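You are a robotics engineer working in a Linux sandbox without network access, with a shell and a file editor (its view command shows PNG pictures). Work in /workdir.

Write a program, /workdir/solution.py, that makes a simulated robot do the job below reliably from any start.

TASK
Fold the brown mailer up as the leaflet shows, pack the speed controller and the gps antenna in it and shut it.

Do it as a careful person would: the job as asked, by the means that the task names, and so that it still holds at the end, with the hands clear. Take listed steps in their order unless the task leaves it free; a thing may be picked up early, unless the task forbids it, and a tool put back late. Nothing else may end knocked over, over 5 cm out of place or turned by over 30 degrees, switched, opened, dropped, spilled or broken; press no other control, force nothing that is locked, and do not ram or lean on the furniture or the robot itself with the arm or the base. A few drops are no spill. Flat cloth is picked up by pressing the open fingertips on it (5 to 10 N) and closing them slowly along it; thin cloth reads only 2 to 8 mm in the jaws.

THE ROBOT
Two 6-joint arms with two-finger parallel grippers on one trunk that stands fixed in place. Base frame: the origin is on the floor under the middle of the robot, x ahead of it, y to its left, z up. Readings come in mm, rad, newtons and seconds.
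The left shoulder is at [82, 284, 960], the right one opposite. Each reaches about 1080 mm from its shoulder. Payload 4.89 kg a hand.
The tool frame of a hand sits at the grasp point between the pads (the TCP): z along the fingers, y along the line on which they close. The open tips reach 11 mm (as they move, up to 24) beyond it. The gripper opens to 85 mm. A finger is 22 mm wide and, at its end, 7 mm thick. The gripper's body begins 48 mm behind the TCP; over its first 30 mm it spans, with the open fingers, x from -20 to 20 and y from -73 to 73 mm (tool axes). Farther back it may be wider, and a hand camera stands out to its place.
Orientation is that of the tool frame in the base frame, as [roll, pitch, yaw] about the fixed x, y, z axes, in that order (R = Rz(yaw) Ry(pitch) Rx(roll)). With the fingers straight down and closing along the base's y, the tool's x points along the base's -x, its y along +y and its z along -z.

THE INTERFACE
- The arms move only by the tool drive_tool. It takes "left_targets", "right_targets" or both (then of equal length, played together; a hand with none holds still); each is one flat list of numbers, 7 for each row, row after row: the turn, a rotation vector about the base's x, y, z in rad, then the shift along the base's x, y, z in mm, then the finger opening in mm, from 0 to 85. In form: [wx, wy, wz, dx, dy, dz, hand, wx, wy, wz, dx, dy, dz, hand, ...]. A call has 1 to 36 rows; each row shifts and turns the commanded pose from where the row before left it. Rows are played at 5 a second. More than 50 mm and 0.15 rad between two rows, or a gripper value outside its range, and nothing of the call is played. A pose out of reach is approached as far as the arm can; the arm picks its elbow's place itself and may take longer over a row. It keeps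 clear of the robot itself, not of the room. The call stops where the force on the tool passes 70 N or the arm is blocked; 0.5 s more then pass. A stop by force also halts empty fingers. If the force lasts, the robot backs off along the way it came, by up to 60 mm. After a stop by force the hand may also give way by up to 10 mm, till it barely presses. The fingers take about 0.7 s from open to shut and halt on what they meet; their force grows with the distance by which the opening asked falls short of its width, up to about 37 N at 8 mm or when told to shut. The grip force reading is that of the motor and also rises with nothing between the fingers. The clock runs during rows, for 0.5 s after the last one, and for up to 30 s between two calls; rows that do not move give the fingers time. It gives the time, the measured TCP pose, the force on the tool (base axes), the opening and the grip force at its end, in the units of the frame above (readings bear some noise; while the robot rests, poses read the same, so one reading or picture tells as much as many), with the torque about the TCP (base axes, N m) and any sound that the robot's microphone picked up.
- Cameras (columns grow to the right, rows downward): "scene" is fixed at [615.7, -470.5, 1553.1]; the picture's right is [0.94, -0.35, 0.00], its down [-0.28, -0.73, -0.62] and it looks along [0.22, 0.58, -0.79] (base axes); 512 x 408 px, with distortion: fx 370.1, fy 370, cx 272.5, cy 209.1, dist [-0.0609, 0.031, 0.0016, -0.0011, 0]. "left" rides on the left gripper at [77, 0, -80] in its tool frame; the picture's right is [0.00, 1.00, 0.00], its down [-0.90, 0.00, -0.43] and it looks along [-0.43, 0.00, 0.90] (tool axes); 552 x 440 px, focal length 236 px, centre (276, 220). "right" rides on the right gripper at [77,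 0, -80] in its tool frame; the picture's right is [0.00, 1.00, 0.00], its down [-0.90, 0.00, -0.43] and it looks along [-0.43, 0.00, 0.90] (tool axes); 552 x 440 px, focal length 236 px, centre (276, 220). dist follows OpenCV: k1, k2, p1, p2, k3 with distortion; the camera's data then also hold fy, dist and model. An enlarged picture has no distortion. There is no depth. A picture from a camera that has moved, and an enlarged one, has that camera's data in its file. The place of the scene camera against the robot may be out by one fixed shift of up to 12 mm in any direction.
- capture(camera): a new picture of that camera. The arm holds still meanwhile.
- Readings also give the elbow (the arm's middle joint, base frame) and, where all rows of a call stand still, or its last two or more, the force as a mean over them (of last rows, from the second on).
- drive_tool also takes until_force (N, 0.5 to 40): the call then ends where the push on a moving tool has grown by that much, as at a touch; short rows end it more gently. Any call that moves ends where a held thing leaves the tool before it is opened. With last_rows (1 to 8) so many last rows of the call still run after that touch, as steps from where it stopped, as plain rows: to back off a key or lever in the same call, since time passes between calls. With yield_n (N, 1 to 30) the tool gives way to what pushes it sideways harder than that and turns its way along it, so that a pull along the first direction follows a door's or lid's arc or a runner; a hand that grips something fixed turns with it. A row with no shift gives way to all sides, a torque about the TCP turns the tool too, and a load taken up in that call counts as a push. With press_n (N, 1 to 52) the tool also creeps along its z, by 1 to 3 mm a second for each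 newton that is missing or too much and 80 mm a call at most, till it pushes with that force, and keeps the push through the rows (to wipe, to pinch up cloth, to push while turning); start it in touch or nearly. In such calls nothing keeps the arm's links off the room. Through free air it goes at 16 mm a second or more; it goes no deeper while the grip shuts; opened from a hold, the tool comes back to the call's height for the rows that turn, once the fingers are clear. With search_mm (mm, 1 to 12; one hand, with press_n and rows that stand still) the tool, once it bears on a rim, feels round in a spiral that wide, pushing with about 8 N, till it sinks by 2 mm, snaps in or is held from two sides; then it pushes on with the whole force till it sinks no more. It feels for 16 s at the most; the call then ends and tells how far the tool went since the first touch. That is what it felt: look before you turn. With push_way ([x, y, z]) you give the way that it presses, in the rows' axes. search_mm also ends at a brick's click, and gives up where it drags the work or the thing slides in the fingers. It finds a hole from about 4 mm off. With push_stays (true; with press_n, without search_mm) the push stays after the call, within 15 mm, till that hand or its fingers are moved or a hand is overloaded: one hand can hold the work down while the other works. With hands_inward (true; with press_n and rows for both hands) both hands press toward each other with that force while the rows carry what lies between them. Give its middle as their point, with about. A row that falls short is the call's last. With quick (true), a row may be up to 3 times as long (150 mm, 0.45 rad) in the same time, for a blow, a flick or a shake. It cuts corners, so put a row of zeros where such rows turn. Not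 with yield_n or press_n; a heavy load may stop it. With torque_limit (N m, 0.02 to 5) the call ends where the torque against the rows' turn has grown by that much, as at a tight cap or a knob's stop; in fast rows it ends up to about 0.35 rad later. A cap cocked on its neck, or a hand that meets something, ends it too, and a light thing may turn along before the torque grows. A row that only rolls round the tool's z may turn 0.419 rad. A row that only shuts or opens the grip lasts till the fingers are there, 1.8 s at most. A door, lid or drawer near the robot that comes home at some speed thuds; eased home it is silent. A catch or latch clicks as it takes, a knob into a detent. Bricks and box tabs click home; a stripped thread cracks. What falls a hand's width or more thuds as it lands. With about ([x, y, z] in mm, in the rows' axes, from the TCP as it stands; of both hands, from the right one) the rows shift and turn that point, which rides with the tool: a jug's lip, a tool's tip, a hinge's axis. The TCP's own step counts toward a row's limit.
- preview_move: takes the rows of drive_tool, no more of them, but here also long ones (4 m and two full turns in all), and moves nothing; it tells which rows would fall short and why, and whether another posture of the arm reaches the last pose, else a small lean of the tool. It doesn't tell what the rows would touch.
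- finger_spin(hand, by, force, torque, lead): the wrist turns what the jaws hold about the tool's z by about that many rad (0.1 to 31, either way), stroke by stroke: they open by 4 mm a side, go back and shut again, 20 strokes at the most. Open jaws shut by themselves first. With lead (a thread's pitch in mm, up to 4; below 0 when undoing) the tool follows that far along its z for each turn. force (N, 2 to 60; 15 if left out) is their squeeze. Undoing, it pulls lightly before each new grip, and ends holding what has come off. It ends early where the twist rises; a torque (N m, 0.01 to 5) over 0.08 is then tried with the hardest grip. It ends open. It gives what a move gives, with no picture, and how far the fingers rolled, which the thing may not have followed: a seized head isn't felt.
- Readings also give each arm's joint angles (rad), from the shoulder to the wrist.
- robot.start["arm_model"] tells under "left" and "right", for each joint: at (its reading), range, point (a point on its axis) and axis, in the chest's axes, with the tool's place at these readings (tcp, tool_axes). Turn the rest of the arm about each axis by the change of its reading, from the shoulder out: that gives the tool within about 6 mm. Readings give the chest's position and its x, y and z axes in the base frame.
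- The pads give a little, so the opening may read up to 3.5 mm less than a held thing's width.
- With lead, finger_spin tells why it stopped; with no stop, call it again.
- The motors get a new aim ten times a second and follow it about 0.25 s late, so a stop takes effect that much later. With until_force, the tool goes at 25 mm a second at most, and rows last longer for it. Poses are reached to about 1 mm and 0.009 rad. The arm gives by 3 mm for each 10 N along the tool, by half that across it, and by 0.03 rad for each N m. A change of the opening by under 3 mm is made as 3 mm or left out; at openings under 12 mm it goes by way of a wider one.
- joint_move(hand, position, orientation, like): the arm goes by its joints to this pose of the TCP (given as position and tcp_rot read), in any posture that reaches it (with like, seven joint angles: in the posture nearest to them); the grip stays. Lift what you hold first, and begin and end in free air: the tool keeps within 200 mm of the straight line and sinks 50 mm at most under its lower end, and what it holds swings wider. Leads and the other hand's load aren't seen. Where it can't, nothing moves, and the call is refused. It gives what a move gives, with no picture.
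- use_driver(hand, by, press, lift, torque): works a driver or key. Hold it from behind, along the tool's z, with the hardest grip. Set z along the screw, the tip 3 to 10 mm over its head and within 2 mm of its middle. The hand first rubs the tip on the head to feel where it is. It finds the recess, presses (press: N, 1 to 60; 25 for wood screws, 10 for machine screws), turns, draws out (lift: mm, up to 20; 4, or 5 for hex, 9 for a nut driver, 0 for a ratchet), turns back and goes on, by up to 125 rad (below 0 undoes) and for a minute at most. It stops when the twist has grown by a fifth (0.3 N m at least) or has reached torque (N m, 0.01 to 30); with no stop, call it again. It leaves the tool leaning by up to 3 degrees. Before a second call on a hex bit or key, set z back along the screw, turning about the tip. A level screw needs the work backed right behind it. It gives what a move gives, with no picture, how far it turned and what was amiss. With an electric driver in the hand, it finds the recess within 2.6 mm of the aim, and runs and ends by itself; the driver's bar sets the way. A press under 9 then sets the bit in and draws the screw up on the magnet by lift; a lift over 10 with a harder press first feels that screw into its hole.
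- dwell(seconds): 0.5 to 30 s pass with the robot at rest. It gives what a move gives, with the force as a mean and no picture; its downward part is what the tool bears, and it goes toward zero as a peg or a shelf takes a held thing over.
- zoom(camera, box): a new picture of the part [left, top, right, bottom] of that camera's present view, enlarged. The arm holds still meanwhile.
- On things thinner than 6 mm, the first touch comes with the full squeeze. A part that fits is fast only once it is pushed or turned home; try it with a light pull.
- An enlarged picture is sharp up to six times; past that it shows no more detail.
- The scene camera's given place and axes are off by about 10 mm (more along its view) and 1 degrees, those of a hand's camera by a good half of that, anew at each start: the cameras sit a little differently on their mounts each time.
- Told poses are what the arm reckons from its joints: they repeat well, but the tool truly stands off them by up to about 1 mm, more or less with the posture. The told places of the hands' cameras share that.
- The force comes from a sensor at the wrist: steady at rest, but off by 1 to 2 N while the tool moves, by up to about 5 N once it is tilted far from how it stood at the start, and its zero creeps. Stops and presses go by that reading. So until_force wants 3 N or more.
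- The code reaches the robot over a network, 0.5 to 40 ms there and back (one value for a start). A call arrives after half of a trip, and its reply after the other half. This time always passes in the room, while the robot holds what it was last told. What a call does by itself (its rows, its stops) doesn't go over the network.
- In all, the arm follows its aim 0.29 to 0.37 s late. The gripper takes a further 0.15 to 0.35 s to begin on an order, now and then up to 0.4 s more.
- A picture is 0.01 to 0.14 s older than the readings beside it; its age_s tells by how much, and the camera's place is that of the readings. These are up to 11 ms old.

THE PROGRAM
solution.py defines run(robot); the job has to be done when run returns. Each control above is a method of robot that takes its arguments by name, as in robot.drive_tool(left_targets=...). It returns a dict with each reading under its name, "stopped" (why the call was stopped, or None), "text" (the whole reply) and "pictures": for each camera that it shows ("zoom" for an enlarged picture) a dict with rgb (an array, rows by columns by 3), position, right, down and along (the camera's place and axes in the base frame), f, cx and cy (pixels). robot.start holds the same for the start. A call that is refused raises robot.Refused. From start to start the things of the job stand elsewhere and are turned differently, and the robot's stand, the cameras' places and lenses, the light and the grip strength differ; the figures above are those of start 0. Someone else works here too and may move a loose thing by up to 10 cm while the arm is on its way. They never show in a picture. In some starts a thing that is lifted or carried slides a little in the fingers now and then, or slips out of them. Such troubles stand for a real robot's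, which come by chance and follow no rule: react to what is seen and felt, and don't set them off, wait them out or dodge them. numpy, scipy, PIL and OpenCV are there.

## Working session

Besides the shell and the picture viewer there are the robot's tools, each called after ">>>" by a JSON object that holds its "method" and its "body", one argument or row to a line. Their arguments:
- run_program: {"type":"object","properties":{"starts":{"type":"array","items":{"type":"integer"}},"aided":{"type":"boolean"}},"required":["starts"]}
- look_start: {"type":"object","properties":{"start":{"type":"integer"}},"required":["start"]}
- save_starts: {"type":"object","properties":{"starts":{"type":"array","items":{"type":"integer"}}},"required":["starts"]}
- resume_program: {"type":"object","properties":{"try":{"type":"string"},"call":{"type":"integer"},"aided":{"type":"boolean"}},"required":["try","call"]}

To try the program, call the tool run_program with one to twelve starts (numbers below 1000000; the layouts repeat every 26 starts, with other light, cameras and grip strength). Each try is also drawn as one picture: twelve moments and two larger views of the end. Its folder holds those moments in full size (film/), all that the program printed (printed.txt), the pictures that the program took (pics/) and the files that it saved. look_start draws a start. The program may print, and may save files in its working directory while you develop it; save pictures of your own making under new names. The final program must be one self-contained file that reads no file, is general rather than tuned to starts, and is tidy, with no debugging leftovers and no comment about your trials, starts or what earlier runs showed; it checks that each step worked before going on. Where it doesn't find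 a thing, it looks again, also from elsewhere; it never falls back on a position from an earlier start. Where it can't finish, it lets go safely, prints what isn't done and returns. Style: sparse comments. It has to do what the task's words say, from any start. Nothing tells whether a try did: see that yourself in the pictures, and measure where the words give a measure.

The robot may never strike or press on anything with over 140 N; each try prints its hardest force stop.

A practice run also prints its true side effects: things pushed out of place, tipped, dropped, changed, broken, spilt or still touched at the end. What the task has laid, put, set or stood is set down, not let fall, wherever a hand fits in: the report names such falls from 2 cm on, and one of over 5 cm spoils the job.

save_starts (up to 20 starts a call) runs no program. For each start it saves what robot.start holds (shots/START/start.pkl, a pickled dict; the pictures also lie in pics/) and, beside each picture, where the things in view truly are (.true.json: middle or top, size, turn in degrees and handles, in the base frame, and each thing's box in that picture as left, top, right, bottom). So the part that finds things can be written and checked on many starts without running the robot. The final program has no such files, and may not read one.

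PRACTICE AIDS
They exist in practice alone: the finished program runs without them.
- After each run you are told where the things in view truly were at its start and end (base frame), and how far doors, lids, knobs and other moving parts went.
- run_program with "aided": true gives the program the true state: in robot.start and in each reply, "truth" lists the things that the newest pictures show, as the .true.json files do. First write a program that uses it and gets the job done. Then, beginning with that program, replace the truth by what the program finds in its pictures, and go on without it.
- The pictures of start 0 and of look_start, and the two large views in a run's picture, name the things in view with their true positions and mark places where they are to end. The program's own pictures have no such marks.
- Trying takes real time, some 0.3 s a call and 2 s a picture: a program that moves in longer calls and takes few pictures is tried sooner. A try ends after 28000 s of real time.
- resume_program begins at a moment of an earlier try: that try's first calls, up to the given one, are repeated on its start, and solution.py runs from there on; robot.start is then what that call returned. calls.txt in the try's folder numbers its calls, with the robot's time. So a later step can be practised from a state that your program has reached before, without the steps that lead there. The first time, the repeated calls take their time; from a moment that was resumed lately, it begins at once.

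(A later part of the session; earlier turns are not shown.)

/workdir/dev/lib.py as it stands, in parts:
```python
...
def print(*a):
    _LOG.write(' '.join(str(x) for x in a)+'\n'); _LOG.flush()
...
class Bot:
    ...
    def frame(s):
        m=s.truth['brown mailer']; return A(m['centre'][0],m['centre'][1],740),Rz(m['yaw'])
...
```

View /workdir/tmp/m.png

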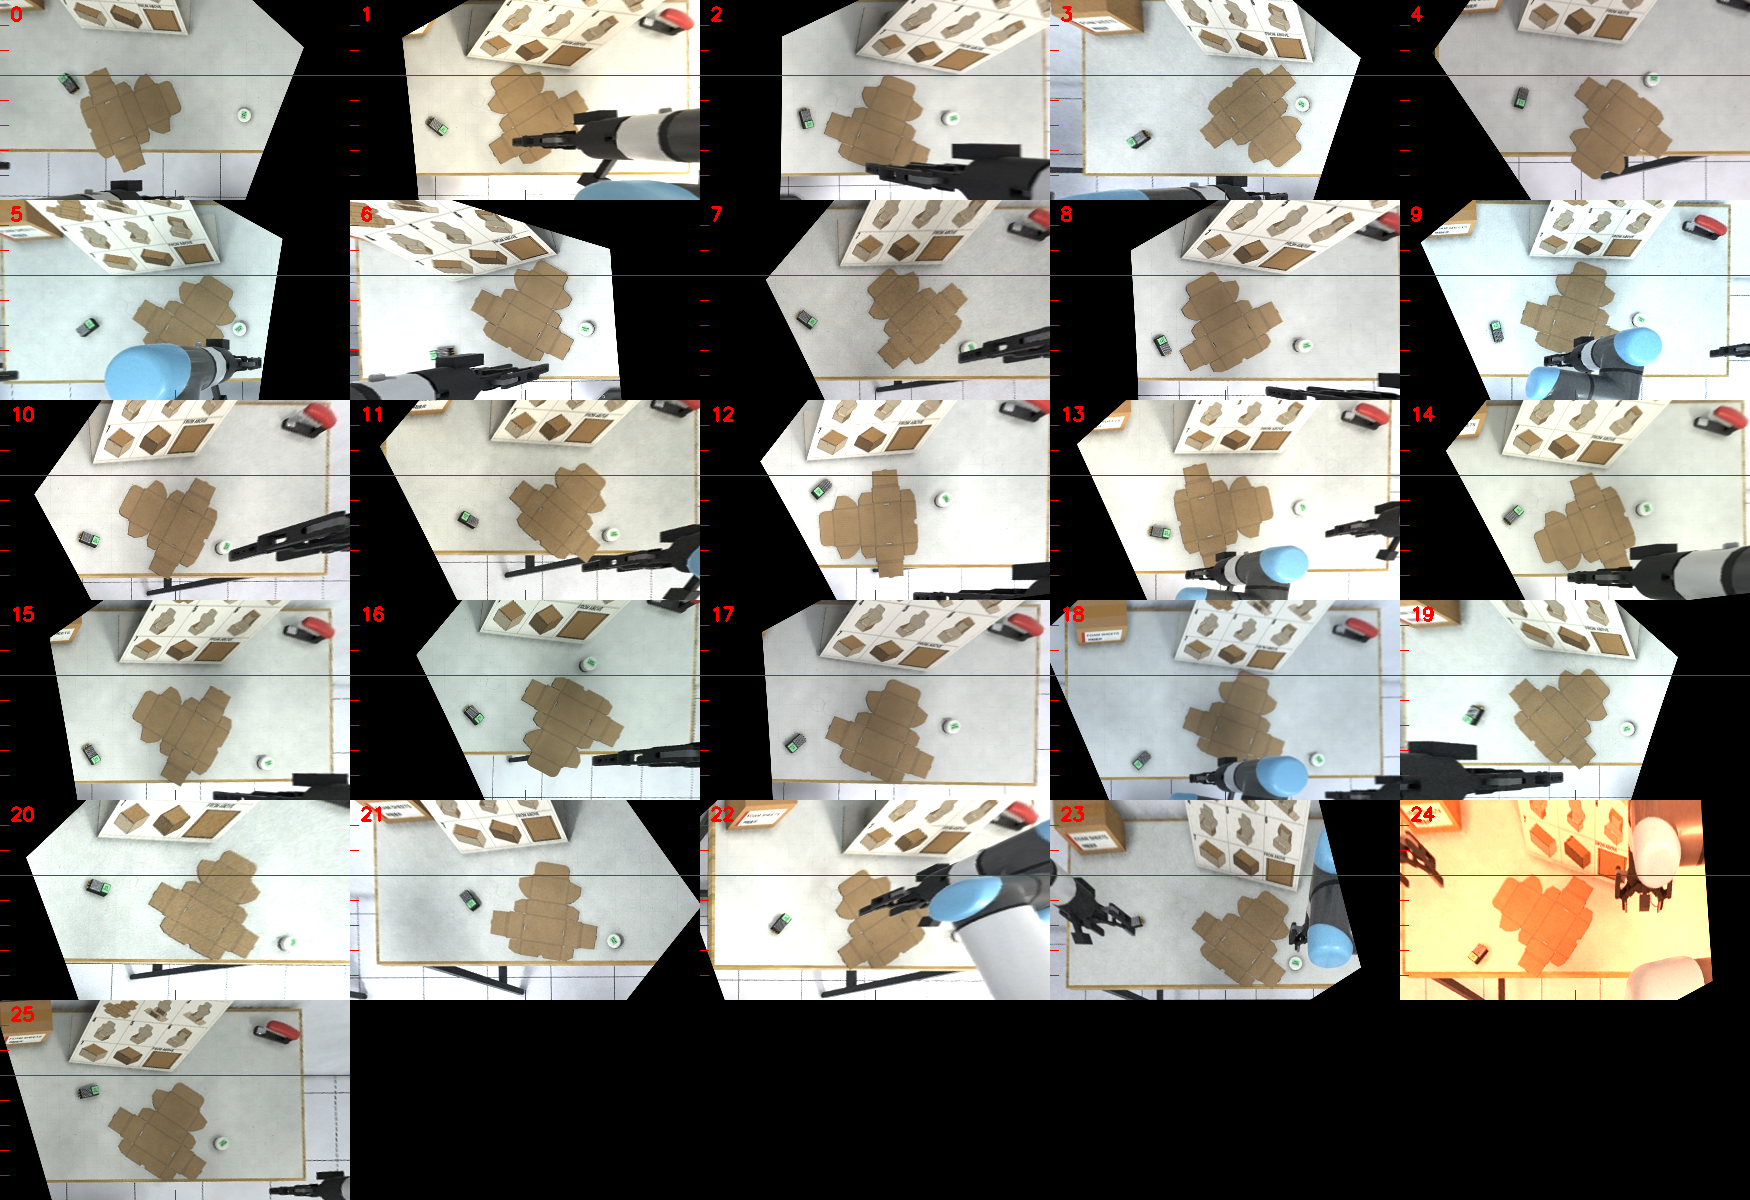

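```bash
cd /workdir && cp -r src src_old1 && cat > src/a_base.py <<'E'
"""Folds the mailer, packs the speed controller and the GPS antenna in it and shuts it.

Lengths are in mm, angles in degrees. A frame is (origin, axes), a pose is (TCP, tool axes, opening).
The mailer's frame lies under the middle of its bottom panel, with y toward the lid and z up.
"""
import cv2
import numpy as np
from scipy.optimize import least_squares
from scipy.spatial.transform import Rotation

TABLE = 740.0
HANDS = {'left': 1, 'right': -1}
DOWN = np.diag([-1.0, 1.0, -1.0])
X, Y, Z = np.eye(3)
ORIGIN = (np.zeros(3), np.eye(3))


class Failed(Exception):
    pass


def vec(*v):
    return np.array(v, float)


def norm(v):
    return float(np.linalg.norm(v))


def sin(deg):
    return np.sin(np.radians(deg))


def cos(deg):
    return np.cos(np.radians(deg))


def wrap(deg):
    return (deg + 180) % 360 - 180


def rot(axis, deg):
    return cv2.Rodrigues(np.radians(deg) * np.asarray(axis, float))[0]


def heading(v):
    return np.degrees(np.arctan2(v[1], v[0]))


def flat(x, y, yaw):
    return vec(x, y, TABLE), rot(Z, yaw)


def carry(frame, points):
    return np.asarray(points, float) @ frame[1].T + frame[0]


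def place(frame, pose):
    return (carry(frame, pose[0]), frame[1] @ pose[1], *pose[2:])


def relative(frame, pose):
    return (frame[1].T @ (pose[0] - frame[0]), frame[1].T @ pose[1], *pose[2:])


def shifted(pose, by):
    return (pose[0] + np.asarray(by, float), *pose[1:])


def backed(pose, by):
    return shifted(pose, -by * pose[1][:, 2])


def opened(pose, width):
    return (*pose[:2], width)


def swung(pose, point, axis, deg):
    turn = rot(axis, deg)
    return (point + turn @ (pose[0] - point), turn @ pose[1], *pose[2:])


# ---------------------------------------------------------------- the mailer's shape

CARD = 3.0
FRONT = vec(0, -51.5, 1.5)
BACK = vec(0, 51.5, 1.5)
MIDDLE = vec(0, 50, 0)


def make_panels():
    """name: (parent, point on the crease, its axis, outline in the flat blank)"""
    def both(half):
        return half + [(-x, y) for x, y in half[::-1]]

    panels = {
        'bottom': (None, BACK, -X, both([(83.3, -51.5), (83.3, 51.5)])),
        'front': ('bottom', FRONT, -X, both([(80, -51.5), (80, -109.5)])),
        'back': ('bottom', BACK, X, both([(80, 51.5), (80, 110.4)])),
        'lid': ('back', vec(0, 110.4, 1.5), X, both([(72, 110.4), (72, 210.2)])),
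        'tuck': ('lid', vec(0, 210.2, 1.5), X, both([(67, 210.2), (67, 244), (61.5, 254.5), (50, 260.7)]))}
    ear = [(80, 54.5), (122, 54.5), (126, 58), (126, 92), (102, 106.3), (80, 107.4)]
    wing = [(72, 111), (80, 113), (97, 123), (110, 137), (121, 154), (121, 184.5), (72, 201.5)]
    for s in (1, -1):
        for name, parent, crease, outline in (
                ('front ear', 'front', 80, [(x, -y) for x, y in ear]),
                ('back ear', 'back', 80, ear),
                ('outer', 'bottom', 83.3, [(83.3, -52), (142.3, -52), (142.3, 52), (83.3, 52)]),
                ('top', ('outer', s), 142.3, [(142.3, -48), (149, -48), (149, 48), (142.3, 48)]),
                ('inner', ('top', s), 149, [(149, -48), (204.6, -45), (204.6, 45), (149, 48)]),
                ('wing', 'lid', 72, wing)):
            panels[name, s] = (parent, vec(s * crease, 0, 1.5), -s * Y, [(s * x, y) for x, y in outline])
    return panels


def along_rim(corners):
    points = []
    for face in np.split(corners, 2):
        for a, b in zip(face, np.roll(face, 1, 0)):
            n = max(1, round(norm(b - a) / 4))
            points.append(a + np.outer((np.arange(n) + 0.5) / n, b - a))
    return np.vstack(points)


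PANELS = make_panels()
CORNERS = {name: np.array([(x, y, z) for z in (0, CARD) for x, y in p[3]]) for name, p in PANELS.items()}
RIMS = {name: along_rim(corners) for name, corners in CORNERS.items()}


class Mailer:
    """A place on the table and the angle of each crease; 'bottom' is the tilt about the back crease."""

    def __init__(self, x, y, yaw, folds=()):
        self.x, self.y, self.yaw, self.folds = x, y, yaw, dict(folds)
        self.frame = flat(x, y, yaw)
        self.middle = carry(self.frame, MIDDLE)
        self.panel = {None: self.frame}
        for name, (parent, point, axis, _) in PANELS.items():
            self.panel[name] = self.panel[parent]
            if self.folds.get(name):
                self.panel[name] = place(self.panel[parent], swung(ORIGIN, point, axis, self.folds[name]))

    @staticmethod
    def around(middle, yaw, folds=()):
        return Mailer(*(middle[:2] - (rot(Z, yaw) @ MIDDLE)[:2]), yaw, folds)

    def moved(self, dx, dy, turn):
        return Mailer.around(self.middle + (dx, dy, 0), self.yaw + turn, self.folds)

    def folded(self, folds):
        return Mailer(self.x, self.y, self.yaw, {**self.folds, **folds})

    def slabs(self):
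        return [carry(self.panel[name], corners) for name, corners in CORNERS.items()]

    def rim(self):
        return np.vstack([carry(self.panel[name], points) for name, points in RIMS.items()])


E
cat > src/b_see.py <<'E'
# ---------------------------------------------------------------- seeing

ITEMS = {'speed controller': ('left', 38.0), 'gps antenna': ('right', 52.0)}
ITEM_HEIGHT = 16.0
EDGE_BAND = 12.0


def sample(image, uv):
    uv = np.asarray(uv, np.float32)
    grid = uv.reshape(len(uv), -1, 2)
    return cv2.remap(image, grid[..., 0], grid[..., 1], cv2.INTER_LINEAR).reshape(uv.shape[:-1] + image.shape[2:])


class View:
    """A hand camera's picture. card is +1 on card, -1 on anything else and 0 where it can't be told."""

    def __init__(self, picture, hand, mount):
        self.hand, self.mount = hand, mount
        self.origin = np.array(picture['position'], float)
        self.axes = np.column_stack([picture[k] for k in ('right', 'down', 'along')]).astype(float)
        self.focal, self.centre = picture['f'], vec(picture['cx'], picture['cy'])
        rgb = cv2.GaussianBlur(np.asarray(picture['rgb'], np.float32), (0, 0), 0.6) + 1
        light = rgb.mean(2)
        pale = rgb[light > np.percentile(light, 55)]
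        for _ in range(3):
            white = np.median(pale, 0)
            tint = np.ptp(pale / white, axis=1)
            pale = pale[tint <= np.percentile(tint, 70)]
        self.rgb = rgb / white
        r, g, b = np.moveaxis(self.rgb, 2, 0)
        self.light = (r + g + b) / 3
        self.warm = (r - b) / (r + b + 0.04)
        self.green = (g - np.maximum(r, b)) / (g + 0.1)
        dark = ((self.light < 0.3) & (cv2.blur(self.warm, (3, 3)) < 0.12)).astype(np.uint8)
        dark = cv2.dilate(cv2.morphologyEx(dark, cv2.MORPH_OPEN, np.ones((5, 5))), np.ones((7, 7)))
        self.card = (np.clip((self.warm - 0.14) / 0.12, -1, 1) * (1 - dark)).astype(np.float32)
        self.small = cv2.resize(self.card, None, fx=0.25, fy=0.25, interpolation=cv2.INTER_AREA)

    def pose(self, mount=None):
        mount = self.mount if mount is None else mount
        return self.origin + self.axes @ mount[:3], self.axes @ rot(mount[3:], 1)

    def project(self, points, mount=None):
        origin, axes = self.pose(mount)
        q = (points - origin) @ axes
        return self.centre + self.focal * q[..., :2] / np.maximum(q[..., 2:], 5)

    def ground(self, uv, z):
        origin, axes = self.pose()
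        ray = axes @ np.append((uv - self.centre) / self.focal, 1)
        return origin + ray * (z - origin[2]) / ray[2]

    def from_above(self, image, xs, ys, z):
        grid = np.stack([*np.meshgrid(xs, ys, indexing='ij'), np.full((len(xs), len(ys)), z)], -1)
        return sample(image, self.project(grid))

    def silhouette(self, mailer, scale):
        image = np.zeros([round(n * scale) for n in self.card.shape], np.uint8)
        slabs = mailer.slabs()
        uv = (self.project(np.vstack(slabs)) + 0.5) * scale - 0.5
        uv = np.clip(uv * 16, -2e5, 2e5).astype(np.int32)
        for corners in np.split(uv, np.cumsum([len(s) for s in slabs])[:-1]):
            cv2.fillConvexPoly(image, cv2.convexHull(corners), 1, shift=4)
        return image

    def overlap(self, mailer):
        return float((self.silhouette(mailer, 0.25) * self.small).sum())

    def outline(self, mailer, reach):
        """Rim points on the silhouette, their normals, where card really ends, and how many were looked for."""
        uv = self.project(mailer.rim())
        mask = self.silhouette(mailer, 3)
        depth = sample(cv2.distanceTransform(mask, cv2.DIST_L2, 3), uv * 3 + 1)
        soft = cv2.GaussianBlur(mask.astype(np.float32), (0, 0), 4)
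        normal = np.column_stack([sample(soft, uv * 3 + 1 - d) - sample(soft, uv * 3 + 1 + d) for d in np.eye(2)])
        steep = np.linalg.norm(normal, axis=1)
        inside = ((uv > 4) & (uv < vec(*self.card.shape[::-1]) - 5)).all(1)
        index = np.flatnonzero(inside & (depth < 2.2) & (steep > 0.16))
        uv, normal = uv[index], normal[index] / steep[index, None]
        if len(index) == 0:
            return index, normal, uv, 0
        steps = np.arange(-reach - 3, reach + 3.1, 0.5)
        across = uv[:, None] + steps[:, None] * normal[:, None]
        line = sample(self.card, across)
        windows = np.lib.stride_tricks.sliding_window_view(line, 13, axis=1)
        drop = np.minimum(windows[..., :3].mean(2), -windows[..., -3:].mean(2))
        rise = np.gradient(sample(self.rgb, across)[..., 2], axis=1).clip(1e-3)
        best = np.argmax(np.minimum(drop, 0.5) + 2 * rise[:, 6:-6] - 0.01 * np.abs(steps[6:-6]), axis=1)
        weight = rise ** 3 * (np.abs(steps - steps[6:-6][best, None]) < 1.6)
        offset = weight @ steps / weight.sum(1)
        found = drop[np.arange(len(uv)), best] > 0.4
        visible = found | (np.abs(line).min(1, where=np.abs(steps) > 1.6, initial=1) > 0.02)
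        return index[found], normal[found], (uv + offset[:, None] * normal)[found], visible.sum()


def cover(views, mailer):
    return sum(view.overlap(mailer) for view in views)


def climb(views, mailer, stride, loose=()):
    """Slides, turns and folds the model till its silhouette covers the most card."""
    best = cover(views, mailer)
    while stride > 1.5:
        tries = [mailer.moved(*(step * d)) for d in np.diag([1, 1, 0.5]) for step in (stride, -stride)]
        tries += [mailer.folded({name: mailer.folds.get(name, 0) + step})
                  for name in loose for step in (stride, -stride)]
        scores = [cover(views, m) for m in tries]
        if max(scores) > best + 1:
            best, mailer = max(scores), tries[int(np.argmax(scores))]
        else:
            stride /= 2
    return mailer


def refine(views, mailer, loose=(), mounts=()):
    """Fits the place, the loose creases (name: spread) and the given camera mounts to the card's edges.

    Returns the mailer and the share of its visible outline that agrees with the pictures."""
    loose, guess = dict(loose), mailer
    spread = np.array([50, 50, 50, *loose.values(), *[8, 8, 8, 1, 1, 1] * len(mounts)], float)
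    p = np.concatenate([np.zeros(3 + len(loose)), *[mounts[hand] for hand in mounts]])

    def unpack(p):
        folds = {name: guess.folds.get(name, 0) + change for name, change in zip(loose, p[3:])}
        return guess.folded(folds).moved(*p[:3]), dict(zip(mounts, p[3 + len(loose):].reshape(-1, 6)))

    def misfit(p):
        model, mount = unpack(p)
        rim = model.rim()
        return np.concatenate([((view.project(rim[index], mount.get(view.hand)) - uv) * normal).sum(1)
                               for view, (index, normal, uv, _) in zip(views, seen)] + [p / spread])

    for reach in (10, 6, 3, 2):
        seen = [view.outline(mailer, reach) for view in views]
        if sum(len(s[0]) for s in seen) < 25:
            return guess, 0.0
        fit = least_squares(misfit, p, loss='cauchy', f_scale=reach / 4, max_nfev=15)
        p = fit.x
        mailer, mount = unpack(p)
        for hand in mounts:
            mounts[hand][:] = mount[hand]
    return mailer, (np.abs(fit.fun[:-len(p)]) < 1.5).sum() / sum(s[3] for s in seen)


def search_blank(views):
    xs, ys = np.arange(450, 1020, 5), np.arange(-640, 640, 5)
    solid = cv2.blur(sum(v.from_above(v.card, xs, ys, TABLE + CARD) for v in views).clip(-1, 1), (33, 33))
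    i, j = np.unravel_index(np.argmax(solid), solid.shape)
    tries = [climb(views, Mailer.around(vec(xs[i], ys[j]), yaw), 24) for yaw in range(0, 360, 20)]
    return max(tries, key=lambda m: cover(views, m))


def find_edge(views):
    """x of the table's near edge, from the inner border of its tan edging."""
    xs, ys = np.arange(480, 800), np.arange(-500, 500, 4)
    score = np.zeros(len(xs))
    for view in views:
        card = view.from_above(view.card, xs, ys, TABLE)
        band, beyond = np.roll(card, 5, 0), np.maximum(np.roll(card, -5, 0), np.roll(card, -15, 0))
        blue = np.gradient(view.from_above(view.rgb[..., 2], xs, ys, TABLE), axis=0)
        score += (((band > 0.5) & (beyond < -0.3)) * blue.clip(0))[:, :].sum(1)
    score[:8] = score[-16:] = 0
    near = np.abs(xs - xs[np.argmax(score)]) <= 3
    return xs[near] @ score[near] / score[near].sum() - EDGE_BAND if score.max() > 1.5 else None


def find_items(view, level=TABLE):
    """name: frame under the item's middle, its x along the controller. Both carry a green label."""
    top, found = level + ITEM_HEIGHT, {}
    labels = cv2.morphologyEx((view.green > 0.1).astype(np.uint8), cv2.MORPH_CLOSE, np.ones((5, 5)))
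    _, _, stats, centres = cv2.connectedComponentsWithStats(labels)
    for k in np.argsort(stats[1:, cv2.CC_STAT_AREA]) + 1:
        centre, span = view.ground(centres[k], top), np.arange(-90, 91)
        if stats[k, cv2.CC_STAT_AREA] < 15 or not 0 < norm(centre - view.origin) < 800:
            continue
        green, light, seen = (view.from_above(image, centre[0] + span, centre[1] + span, top)
                              for image in (labels.astype(np.float32), view.light, np.ones_like(view.light)))
        radius = np.hypot(*np.meshgrid(span, span))
        label = (green > 0.5) & (radius < 26)
        if not 200 < label.sum() < 1400 or seen[radius < 30].min() < 0.99:
            continue
        dark = (light < 0.6 * np.percentile(light[label], 70)) & (seen > 0.99)
        if dark[(radius > 16) & (radius < 22)].mean() < 0.12:
            found['gps antenna'] = (vec(*centre[:2], level), np.eye(3))
            continue
        body = cv2.morphologyEx((dark | label).astype(np.uint8), cv2.MORPH_CLOSE, np.ones((5, 5)))
        parts = cv2.connectedComponents(cv2.morphologyEx(body, cv2.MORPH_OPEN, np.ones((7, 7))))[1]
        middle, size, angle = cv2.minAreaRect(np.argwhere(parts == parts[90, 90]).astype(np.float32))
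        if 65 < max(size) < 100 and 32 < min(size) < 58:
            axes = rot(Z, angle + 90 * (size[1] > size[0]))
            axes = axes @ rot(Z, 180 * (axes[:2, 0] @ (vec(*middle) - 90) > 0))
            found['speed controller'] = (vec(*centre[:2], level) - LABEL_OFFSET * axes[:, 0], axes)
    return found


LABEL_OFFSET = 20.0
E
cat > tmp/v.py <<'E'
import sys,glob,json,pickle,time,os
os.chdir('/workdir')
exec(''.join(open(f).read() for f in ('src/a_base.py','src/b_see.py')))
np.set_printoptions(precision=1,suppress=True,linewidth=160)
from PIL import Image
def load(f,mount=None):
    c=json.load(open(f[:-4]+'.json')); c['rgb']=np.array(Image.open(f).convert('RGB'))
    v=View(c,'left' if 'left' in f.split('/')[-1] else 'right',np.zeros(6) if mount is None else mount); v.raw=c['rgb']; return v
def show(m):
    if isinstance(m,Mailer): return f"{np.r_[m.x,m.y,wrap(m.yaw)]} "+' '.join(f"{k if isinstance(k,str) else k[0]+'%+d'%k[1]}={v:.0f}" for k,v in m.folds.items())
    return np.r_[m[0][:2],heading(m[1][:,0])]
def overlay(v,m,k=2):
    im=cv2.resize(v.raw,None,fx=k,fy=k,interpolation=cv2.INTER_CUBIC)
    for s in m.slabs():
        uv=((v.project(s[len(s)//2:])+.5)*k-.5); cv2.polylines(im,[(uv*16).astype(np.int32)],True,(255,0,0),1,cv2.LINE_AA,4)
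    i,n,uv,_=v.outline(m,2)
    for a in uv: cv2.circle(im,tuple(int(x) for x in ((a+.5)*k-.5).round()),1,(0,255,0),-1)
    return im
def save(ims,n=2,f='tmp/m.png'):
    while len(ims)%n: ims.append(ims[0]*0)
    Image.fromarray(np.vstack([np.hstack(ims[i:i+n]) for i in range(0,len(ims),n)])).save(f)
def truth(n):
    T=json.load(open(glob.glob(f'shots/{n}/pics/*scene.true.json')[0])); T=T if isinstance(T,list) else T.get('things',T)
    return {t['name']:np.r_[(t.get('centre') or t.get('middle'))[:2],t.get('yaw',0)] for t in T if t.get('centre') or t.get('middle')}
E
cat > tmp/t4.py <<'E'
exec(open('/workdir/tmp/v.py').read())
for n in (24,16):
    M={h:np.zeros(6) for h in HANDS}
    fs=[f for f in sorted(glob.glob(f'runs/034_start{n}/pics/*.png')) if '000_' not in f]
    V=[load(f,M['left' if 'left' in f.split('/')[-1] else 'right']) for f in fs]
    t=time.time(); m=search_blank(V[:2]); t1=time.time()
    for _ in range(2): m,a=refine(V,m,mounts=M)
    T=truth(n); print(n,show(m),round(a,2),T['brown mailer'],M,round(t1-t,1),round(time.time()-t1,1))
    print('edge',[find_edge([v]) and round(find_edge([v]),1) for v in V])
    for v in V: print('   ',{k:(show(f)-T[k],round(norm(f[0]-v.origin))) for k,f in find_items(v).items()})
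for n in (0,1,3,4,6,10,12,18,19,25):
    v=load(f'runs/033_start{n}/pics/002_left.png'); T=truth(n)
    print(n,find_edge([v]),{k:show(f)-T[k] for k,f in find_items(v).items()})
E
python3 tmp/t4.py
```

```text
24 [768.1  89.3 -32.9]  0.92 [768.  89. -33.] {'left': array([-8.8,  3.7,  8.4,  0.4, -0. , -0.4]), 'right': array([-3.7, -0.2,  3.4, -0.4, -0. , -0. ])} 0.3 1.5
edge [np.float64(581.1), np.float64(580.6), np.float64(581.8), None, np.float64(581.0), np.float64(581.1), None, np.float64(581.3)]
    {'gps antenna': (array([ -0.3,   1.9, 164. ]), 802)}
    {'gps antenna': (array([  0.,   1., 164.]), 382)}
    {'gps antenna': (array([  0.1,   2.4, 164. ]), 642)}
    {}
    {}
    {'speed controller': (array([-3.6,  0.5, -0.6]), 465)}
    {}
    {'gps antenna': (array([  0.6,   1.6, 164. ]), 644)}
16 [ 844.1 -168.8   62.5]  0.9 [ 845. -169.   62.] {'left': array([-0.6, -2.3, -6. ,  0.2, -0.4, -0.2]), 'right': array([ -4.4,   8.5, -16. ,  -1. ,  -0.1,   0. ])} 0.3 1.4
edge [np.float64(680.0), np.float64(680.7), np.float64(680.1), np.float64(680.6), np.float64(679.7), np.float64(680.7), np.float64(680.9), np.float64(681.1)]
    {'gps antenna': (array([  1.9,   0.8, 121. ]), 767)}
    {'gps antenna': (array([ -1.4,   0.3, 121. ]), 486)}
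    {'gps antenna': (array([ -0.7,   0.6, 121. ]), 482)}
    {'gps antenna': (array([ -0.3,   1.1, 121. ]), 447)}
    {'speed controller': (array([-5. , -6.3,  2. ]), 570), 'gps antenna': (array([ -0.3,   1.3, 121. ]), 463)}
    {'gps antenna': (array([ -1. ,   1.8, 121. ]), 447)}
    {'gps antenna': (array([ -1.6,   0.7, 121. ]), 442)}
    {'gps antenna': (array([ -0.1,   0.8, 121. ]), 485)}
0 680.0631408853516 {}
1 579.8199004746791 {}
3 574.1609481316649 {'gps antenna': array([-14.2,  -2. , 125. ])}
4 678.1248357599574 {'gps antenna': array([ -0.4,  12.5, -82. ])}
6 582.0178203212272 {'gps antenna': array([  1.5,  -8.1, -76. ])}
10 581.8589064305074 {'gps antenna': array([  -4.5,    0.5, -158. ]), 'speed controller': array([ 0.2, -8.8, -1. ])}
12 625.9529523707944 {'gps antenna': array([ -2.3,   7.4, 145. ])}
18 581.2791331762373 {}
19 626.7263910247915 {'gps antenna': array([ -3.8, -11.9,  74. ]), 'speed controller': array([-7.3, -0. ,  0.3])}
25 580.3335696428411 {'gps antenna': array([-0.1,  7.8, 53. ])}
```

```bash
cd /workdir && cat > tmp/t5.py <<'E'
exec(open('/workdir/tmp/v.py').read())
ims=[]
for n in (0,1,3,4,6,10,12,18,19,25,16,24):
    v=load(f'runs/03{3+(n in (16,24))}_start{n}/pics/002_left.png'); T=truth(n); c=T['speed controller']
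    s=np.arange(-70,70,.5); g=np.stack(np.meshgrid(s,s,indexing='ij'),-1)@rot(Z,c[2])[:2,:2].T+c[:2]
    g=np.concatenate([g,np.full(g.shape[:2]+(1,),756.)],-1)
    ims.append(np.clip(sample(v.rgb,v.project(g))*200,0,255).astype(np.uint8))
save(ims,6)
E
python3 tmp/t5.py
```

```text
(no output)
```

View /workdir/tmp/m.png

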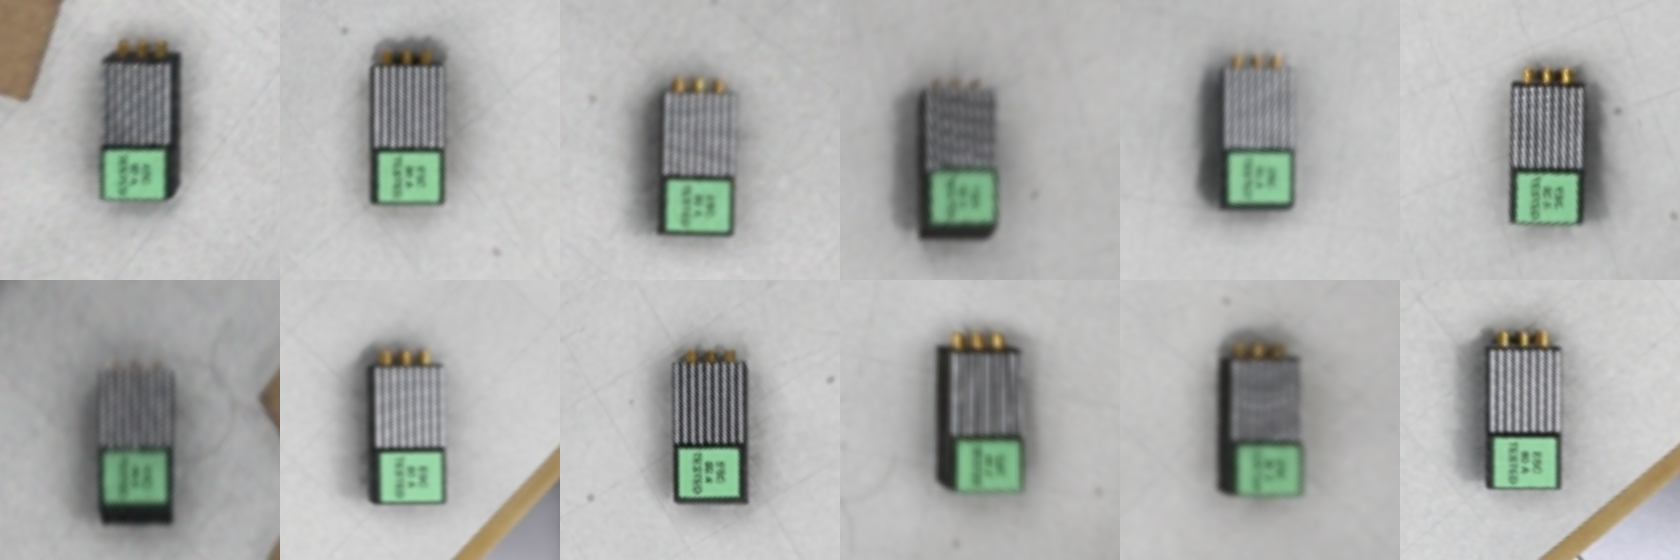

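```bash
cd /workdir && python3 - <<'E'
s=open('src/b_see.py').read()
s=s[:s.index('def find_items')]+'''def find_items(view, level=TABLE):
    """name: frame under the item's middle. Both carry a green label; the controller's lies at its +x end."""
    top, span, found = level + ITEM_HEIGHT, np.arange(-60, 60.1, 0.5), {}
    blobs = cv2.morphologyEx((view.green > 0.1).astype(np.uint8), cv2.MORPH_CLOSE, np.ones((3, 3)))
    _, _, stats, centres = cv2.connectedComponentsWithStats(blobs)
    for k in np.argsort(stats[1:, cv2.CC_STAT_AREA]) + 1:
        centre = view.ground(centres[k], top)
        if stats[k, cv2.CC_STAT_AREA] < 20 or norm(centre - view.origin) > 800:
            continue
        green, light = (view.from_above(image, centre[0] + span, centre[1] + span, top)
                        for image in (view.green, view.light))
        offsets = np.stack(np.meshgrid(span, span, indexing='ij'), -1)
        near = np.linalg.norm(offsets, axis=2) < 27
        label = near & (green > max(0.06, 0.5 * np.percentile(green[near], 95)))
        if label.sum() < 600 or light[near].min() <= 0:
            continue
        middle, size, angle = cv2.minAreaRect(offsets[label].astype(np.float32))
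        if not (22 < max(size) < 42 and min(size) > 12):
            continue
        centre, ways = vec(*(centre[:2] + middle), level), [rot(Z, angle + turn) for turn in (0, 90, 180, 270)]
        local = [np.moveaxis((offsets - middle) @ axes[:2, :2], 2, 0) for axes in ways]
        beside = np.max(np.abs(local[0]) - vec(*size)[:, None, None] / 2, axis=0)
        print('      feat',np.array(size),round(np.median(light[(beside > 1) & (beside < 3)]) / np.median(light[label]),2),np.array([light[(x < -20) & (x > -48) & (np.abs(y) < 14)].mean() for x, y in local])*10)
        if np.median(light[(beside > 1) & (beside < 3)]) > np.median(light[label]):
            found['gps antenna'] = (centre, np.eye(3))
        else:
            fins = [np.percentile(light[(x < -24) & (x > -50) & (np.abs(y) < 14)], 50) + (light[(x < -24) & (x > -50) & (np.abs(y) < 14)] <= 0).mean() for x, y in local]
            axes = ways[min((0, 2) if size[0] < size[1] else (1, 3), key=fins.__getitem__)]
            found['speed controller'] = (centre - 25 * axes[:, 0], axes)
    return found


'''
open('src/b_see.py','w').write(s)
E
python3 tmp/t4.py | grep -v edge
```

```text
24 [768.1  89.3 -32.9]  0.92 [768.  89. -33.] {'left': array([-8.8,  3.7,  8.4,  0.4, -0. , -0.4]), 'right': array([-3.7, -0.2,  3.4, -0.4, -0. , -0. ])} 0.3 1.4
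      feat [28.9 21. ] 1.36 [10.2 10.   9.3  8.4]
      feat [33.8 27.4] 0.97 [9.6 7.3 8.6 9.9]
    {'gps antenna': (array([ -0.2,   1.9, 164. ]), 803), 'speed controller': (array([ 1.5, -2.9,  0.2]), 358)}
      feat [29.  21.1] 1.36 [9.1 8.8 8.3 8.8]
    {'gps antenna': (array([  0.2,   1.3, 164. ]), 382)}
      feat [29.1 21. ] 1.4 [10.5 10.4  9.7  8.1]
    {'gps antenna': (array([ -0.1,   2.5, 164. ]), 642)}
    {}
      feat [35.3 27.9] 0.88 [ 2.2  7.3 11.1  7.1]
    {'speed controller': (array([ -37.5,   28.8, -180.1]), 482)}
      feat [36.3 27.9] 1.15 [ 7.7  6.6 10.4 10.3]
    {'gps antenna': (array([-228.4,  716.8,  164. ]), 476)}
    {}
      feat [28.8 21.1] 1.31 [10.7 10.2  9.6  8.4]
    {'gps antenna': (array([  0.8,   1.2, 164. ]), 644)}
16 [ 844.1 -168.8   62.5]  0.9 [ 845. -169.   62.] {'left': array([-0.6, -2.3, -6. ,  0.2, -0.4, -0.2]), 'right': array([ -4.4,   8.5, -16. ,  -1. ,  -0.1,   0. ])} 0.3 1.3
      feat [28.6 20.5] 1.34 [9.  8.7 7.5 8. ]
      feat [27.8 35.7] 1.03 [8.9 8.7 5.3 7.6]
    {'gps antenna': (array([-213.5,  431.7,  121. ]), 403)}
      feat [29.3 21.3] 1.41 [7.4 8.  7.8 7.4]
    {'gps antenna': (array([ -1.5,   0.6, 121. ]), 486)}
      feat [29.2 20.8] 1.42 [9.1 9.1 8.3 7.3]
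    {'gps antenna': (array([ -0.7,   0.3, 121. ]), 482)}
      feat [28.9 21.5] 1.37 [9.3 9.4 8.8 7.6]
    {'gps antenna': (array([  0.1,   1.2, 121. ]), 448)}
      feat [33.  37.4] 0.76 [ 6.4  6.2  5.5 10.4]
      feat [29.4 21.3] 1.43 [8.4 9.1 8.7 7.5]
    {'speed controller': (array([-0.4, -3.9, -0.3]), 574), 'gps antenna': (array([ -0.1,   1.7, 121. ]), 463)}
      feat [33.8 27.5] 0.43 [6.5 7.6 4.9 2.3]
      feat [29.3 21.5] 1.38 [10.  10.1 10.2  9.6]
    {'speed controller': (array([-21.9,  -2.3,  62.4]), 566), 'gps antenna': (array([ -0.9,   2.1, 121. ]), 447)}
      feat [28.7 20.7] 1.38 [10.4 10.3 10.1  9.5]
    {'gps antenna': (array([ -1.2,   0.7, 121. ]), 442)}
      feat [29.5 21.1] 1.4 [10.5 10.2  9.9  9.7]
    {'gps antenna': (array([ -0.2,   0.7, 121. ]), 485)}
      feat [27.6 34.2] 0.87 [5.7 9.2 9.6 9. ]
0 680.0631408853516 {'speed controller': array([-5.1, -7.3, -0.4])}
      feat [28.1 35. ] 0.94 [9.7 9.3 6.3 9.2]
1 579.8199004746791 {'speed controller': array([-0.1,  9. , -0.1])}
      feat [28.9 21.6] 1.32 [10.2 10.   7.9 10.2]
      feat [35.7 28.9] 0.93 [ 9.3  6.7  7.9 10. ]
3 574.1609481316649 {'gps antenna': array([-13.8,  -2.8, 125. ]), 'speed controller': array([-3.5,  6.8, -0.5])}
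      feat [28. 21.] 1.32 [10.7 10.2  7.8 10.9]
      feat [35.7 30.2] 0.64 [8.4 4.8 6.8 8. ]
4 678.1248357599574 {'gps antenna': array([ -0.4,  13. , -82. ]), 'speed controller': array([-0.7, 10.7,  1.3])}
      feat [29.1 21.8] 1.33 [9.3 9.1 7.4 9.3]
      feat [34.3 28.2] 0.77 [9.3 7.  7.3 9.6]
6 582.0178203212272 {'gps antenna': array([  1.9,  -8.4, -76. ]), 'speed controller': array([ 1.7, -5.9, -0.1])}
      feat [21.  28.6] 1.42 [9.8 9.5 7.  9.6]
      feat [28.1 34.8] 0.89 [9.5 7.9 6.3 9.3]
10 581.8589064305074 {'gps antenna': array([  -4.1,    0.2, -158. ]), 'speed controller': array([ 2.8, -4.7, -1.6])}
      feat [29.3 20.9] 1.37 [9.6 9.3 7.8 8.3]
      feat [35.4 29.7] 0.73 [7.4 4.9 7.2 7.2]
12 625.9529523707944 {'gps antenna': array([ -2.2,   7.1, 145. ]), 'speed controller': array([-0.5,  5.4,  2. ])}
      feat [33.6 26.9] 0.92 [ 9.8  7.7  8.4 10.2]
18 581.2791331762373 {'speed controller': array([1.6, 5.8, 1. ])}
      feat [21.7 30.2] 1.42 [ 9.8 10.1  8.7  8.5]
      feat [33.9 28.3] 0.75 [9.  5.1 9.1 9.9]
19 626.7263910247915 {'gps antenna': array([ -3.8, -12.1,  74. ]), 'speed controller': array([-3. , -3. ,  0.2])}
      feat [20.3 27.8] 1.37 [9.6 9.5 7.4 8.6]
      feat [36.  28.2] 0.9 [7.3 8.7 8.6 5.4]
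25 580.3335696428411 {'gps antenna': array([ 0.1,  7.4, 53. ]), 'speed controller': array([2.5, 3.6, 0.8])}
```

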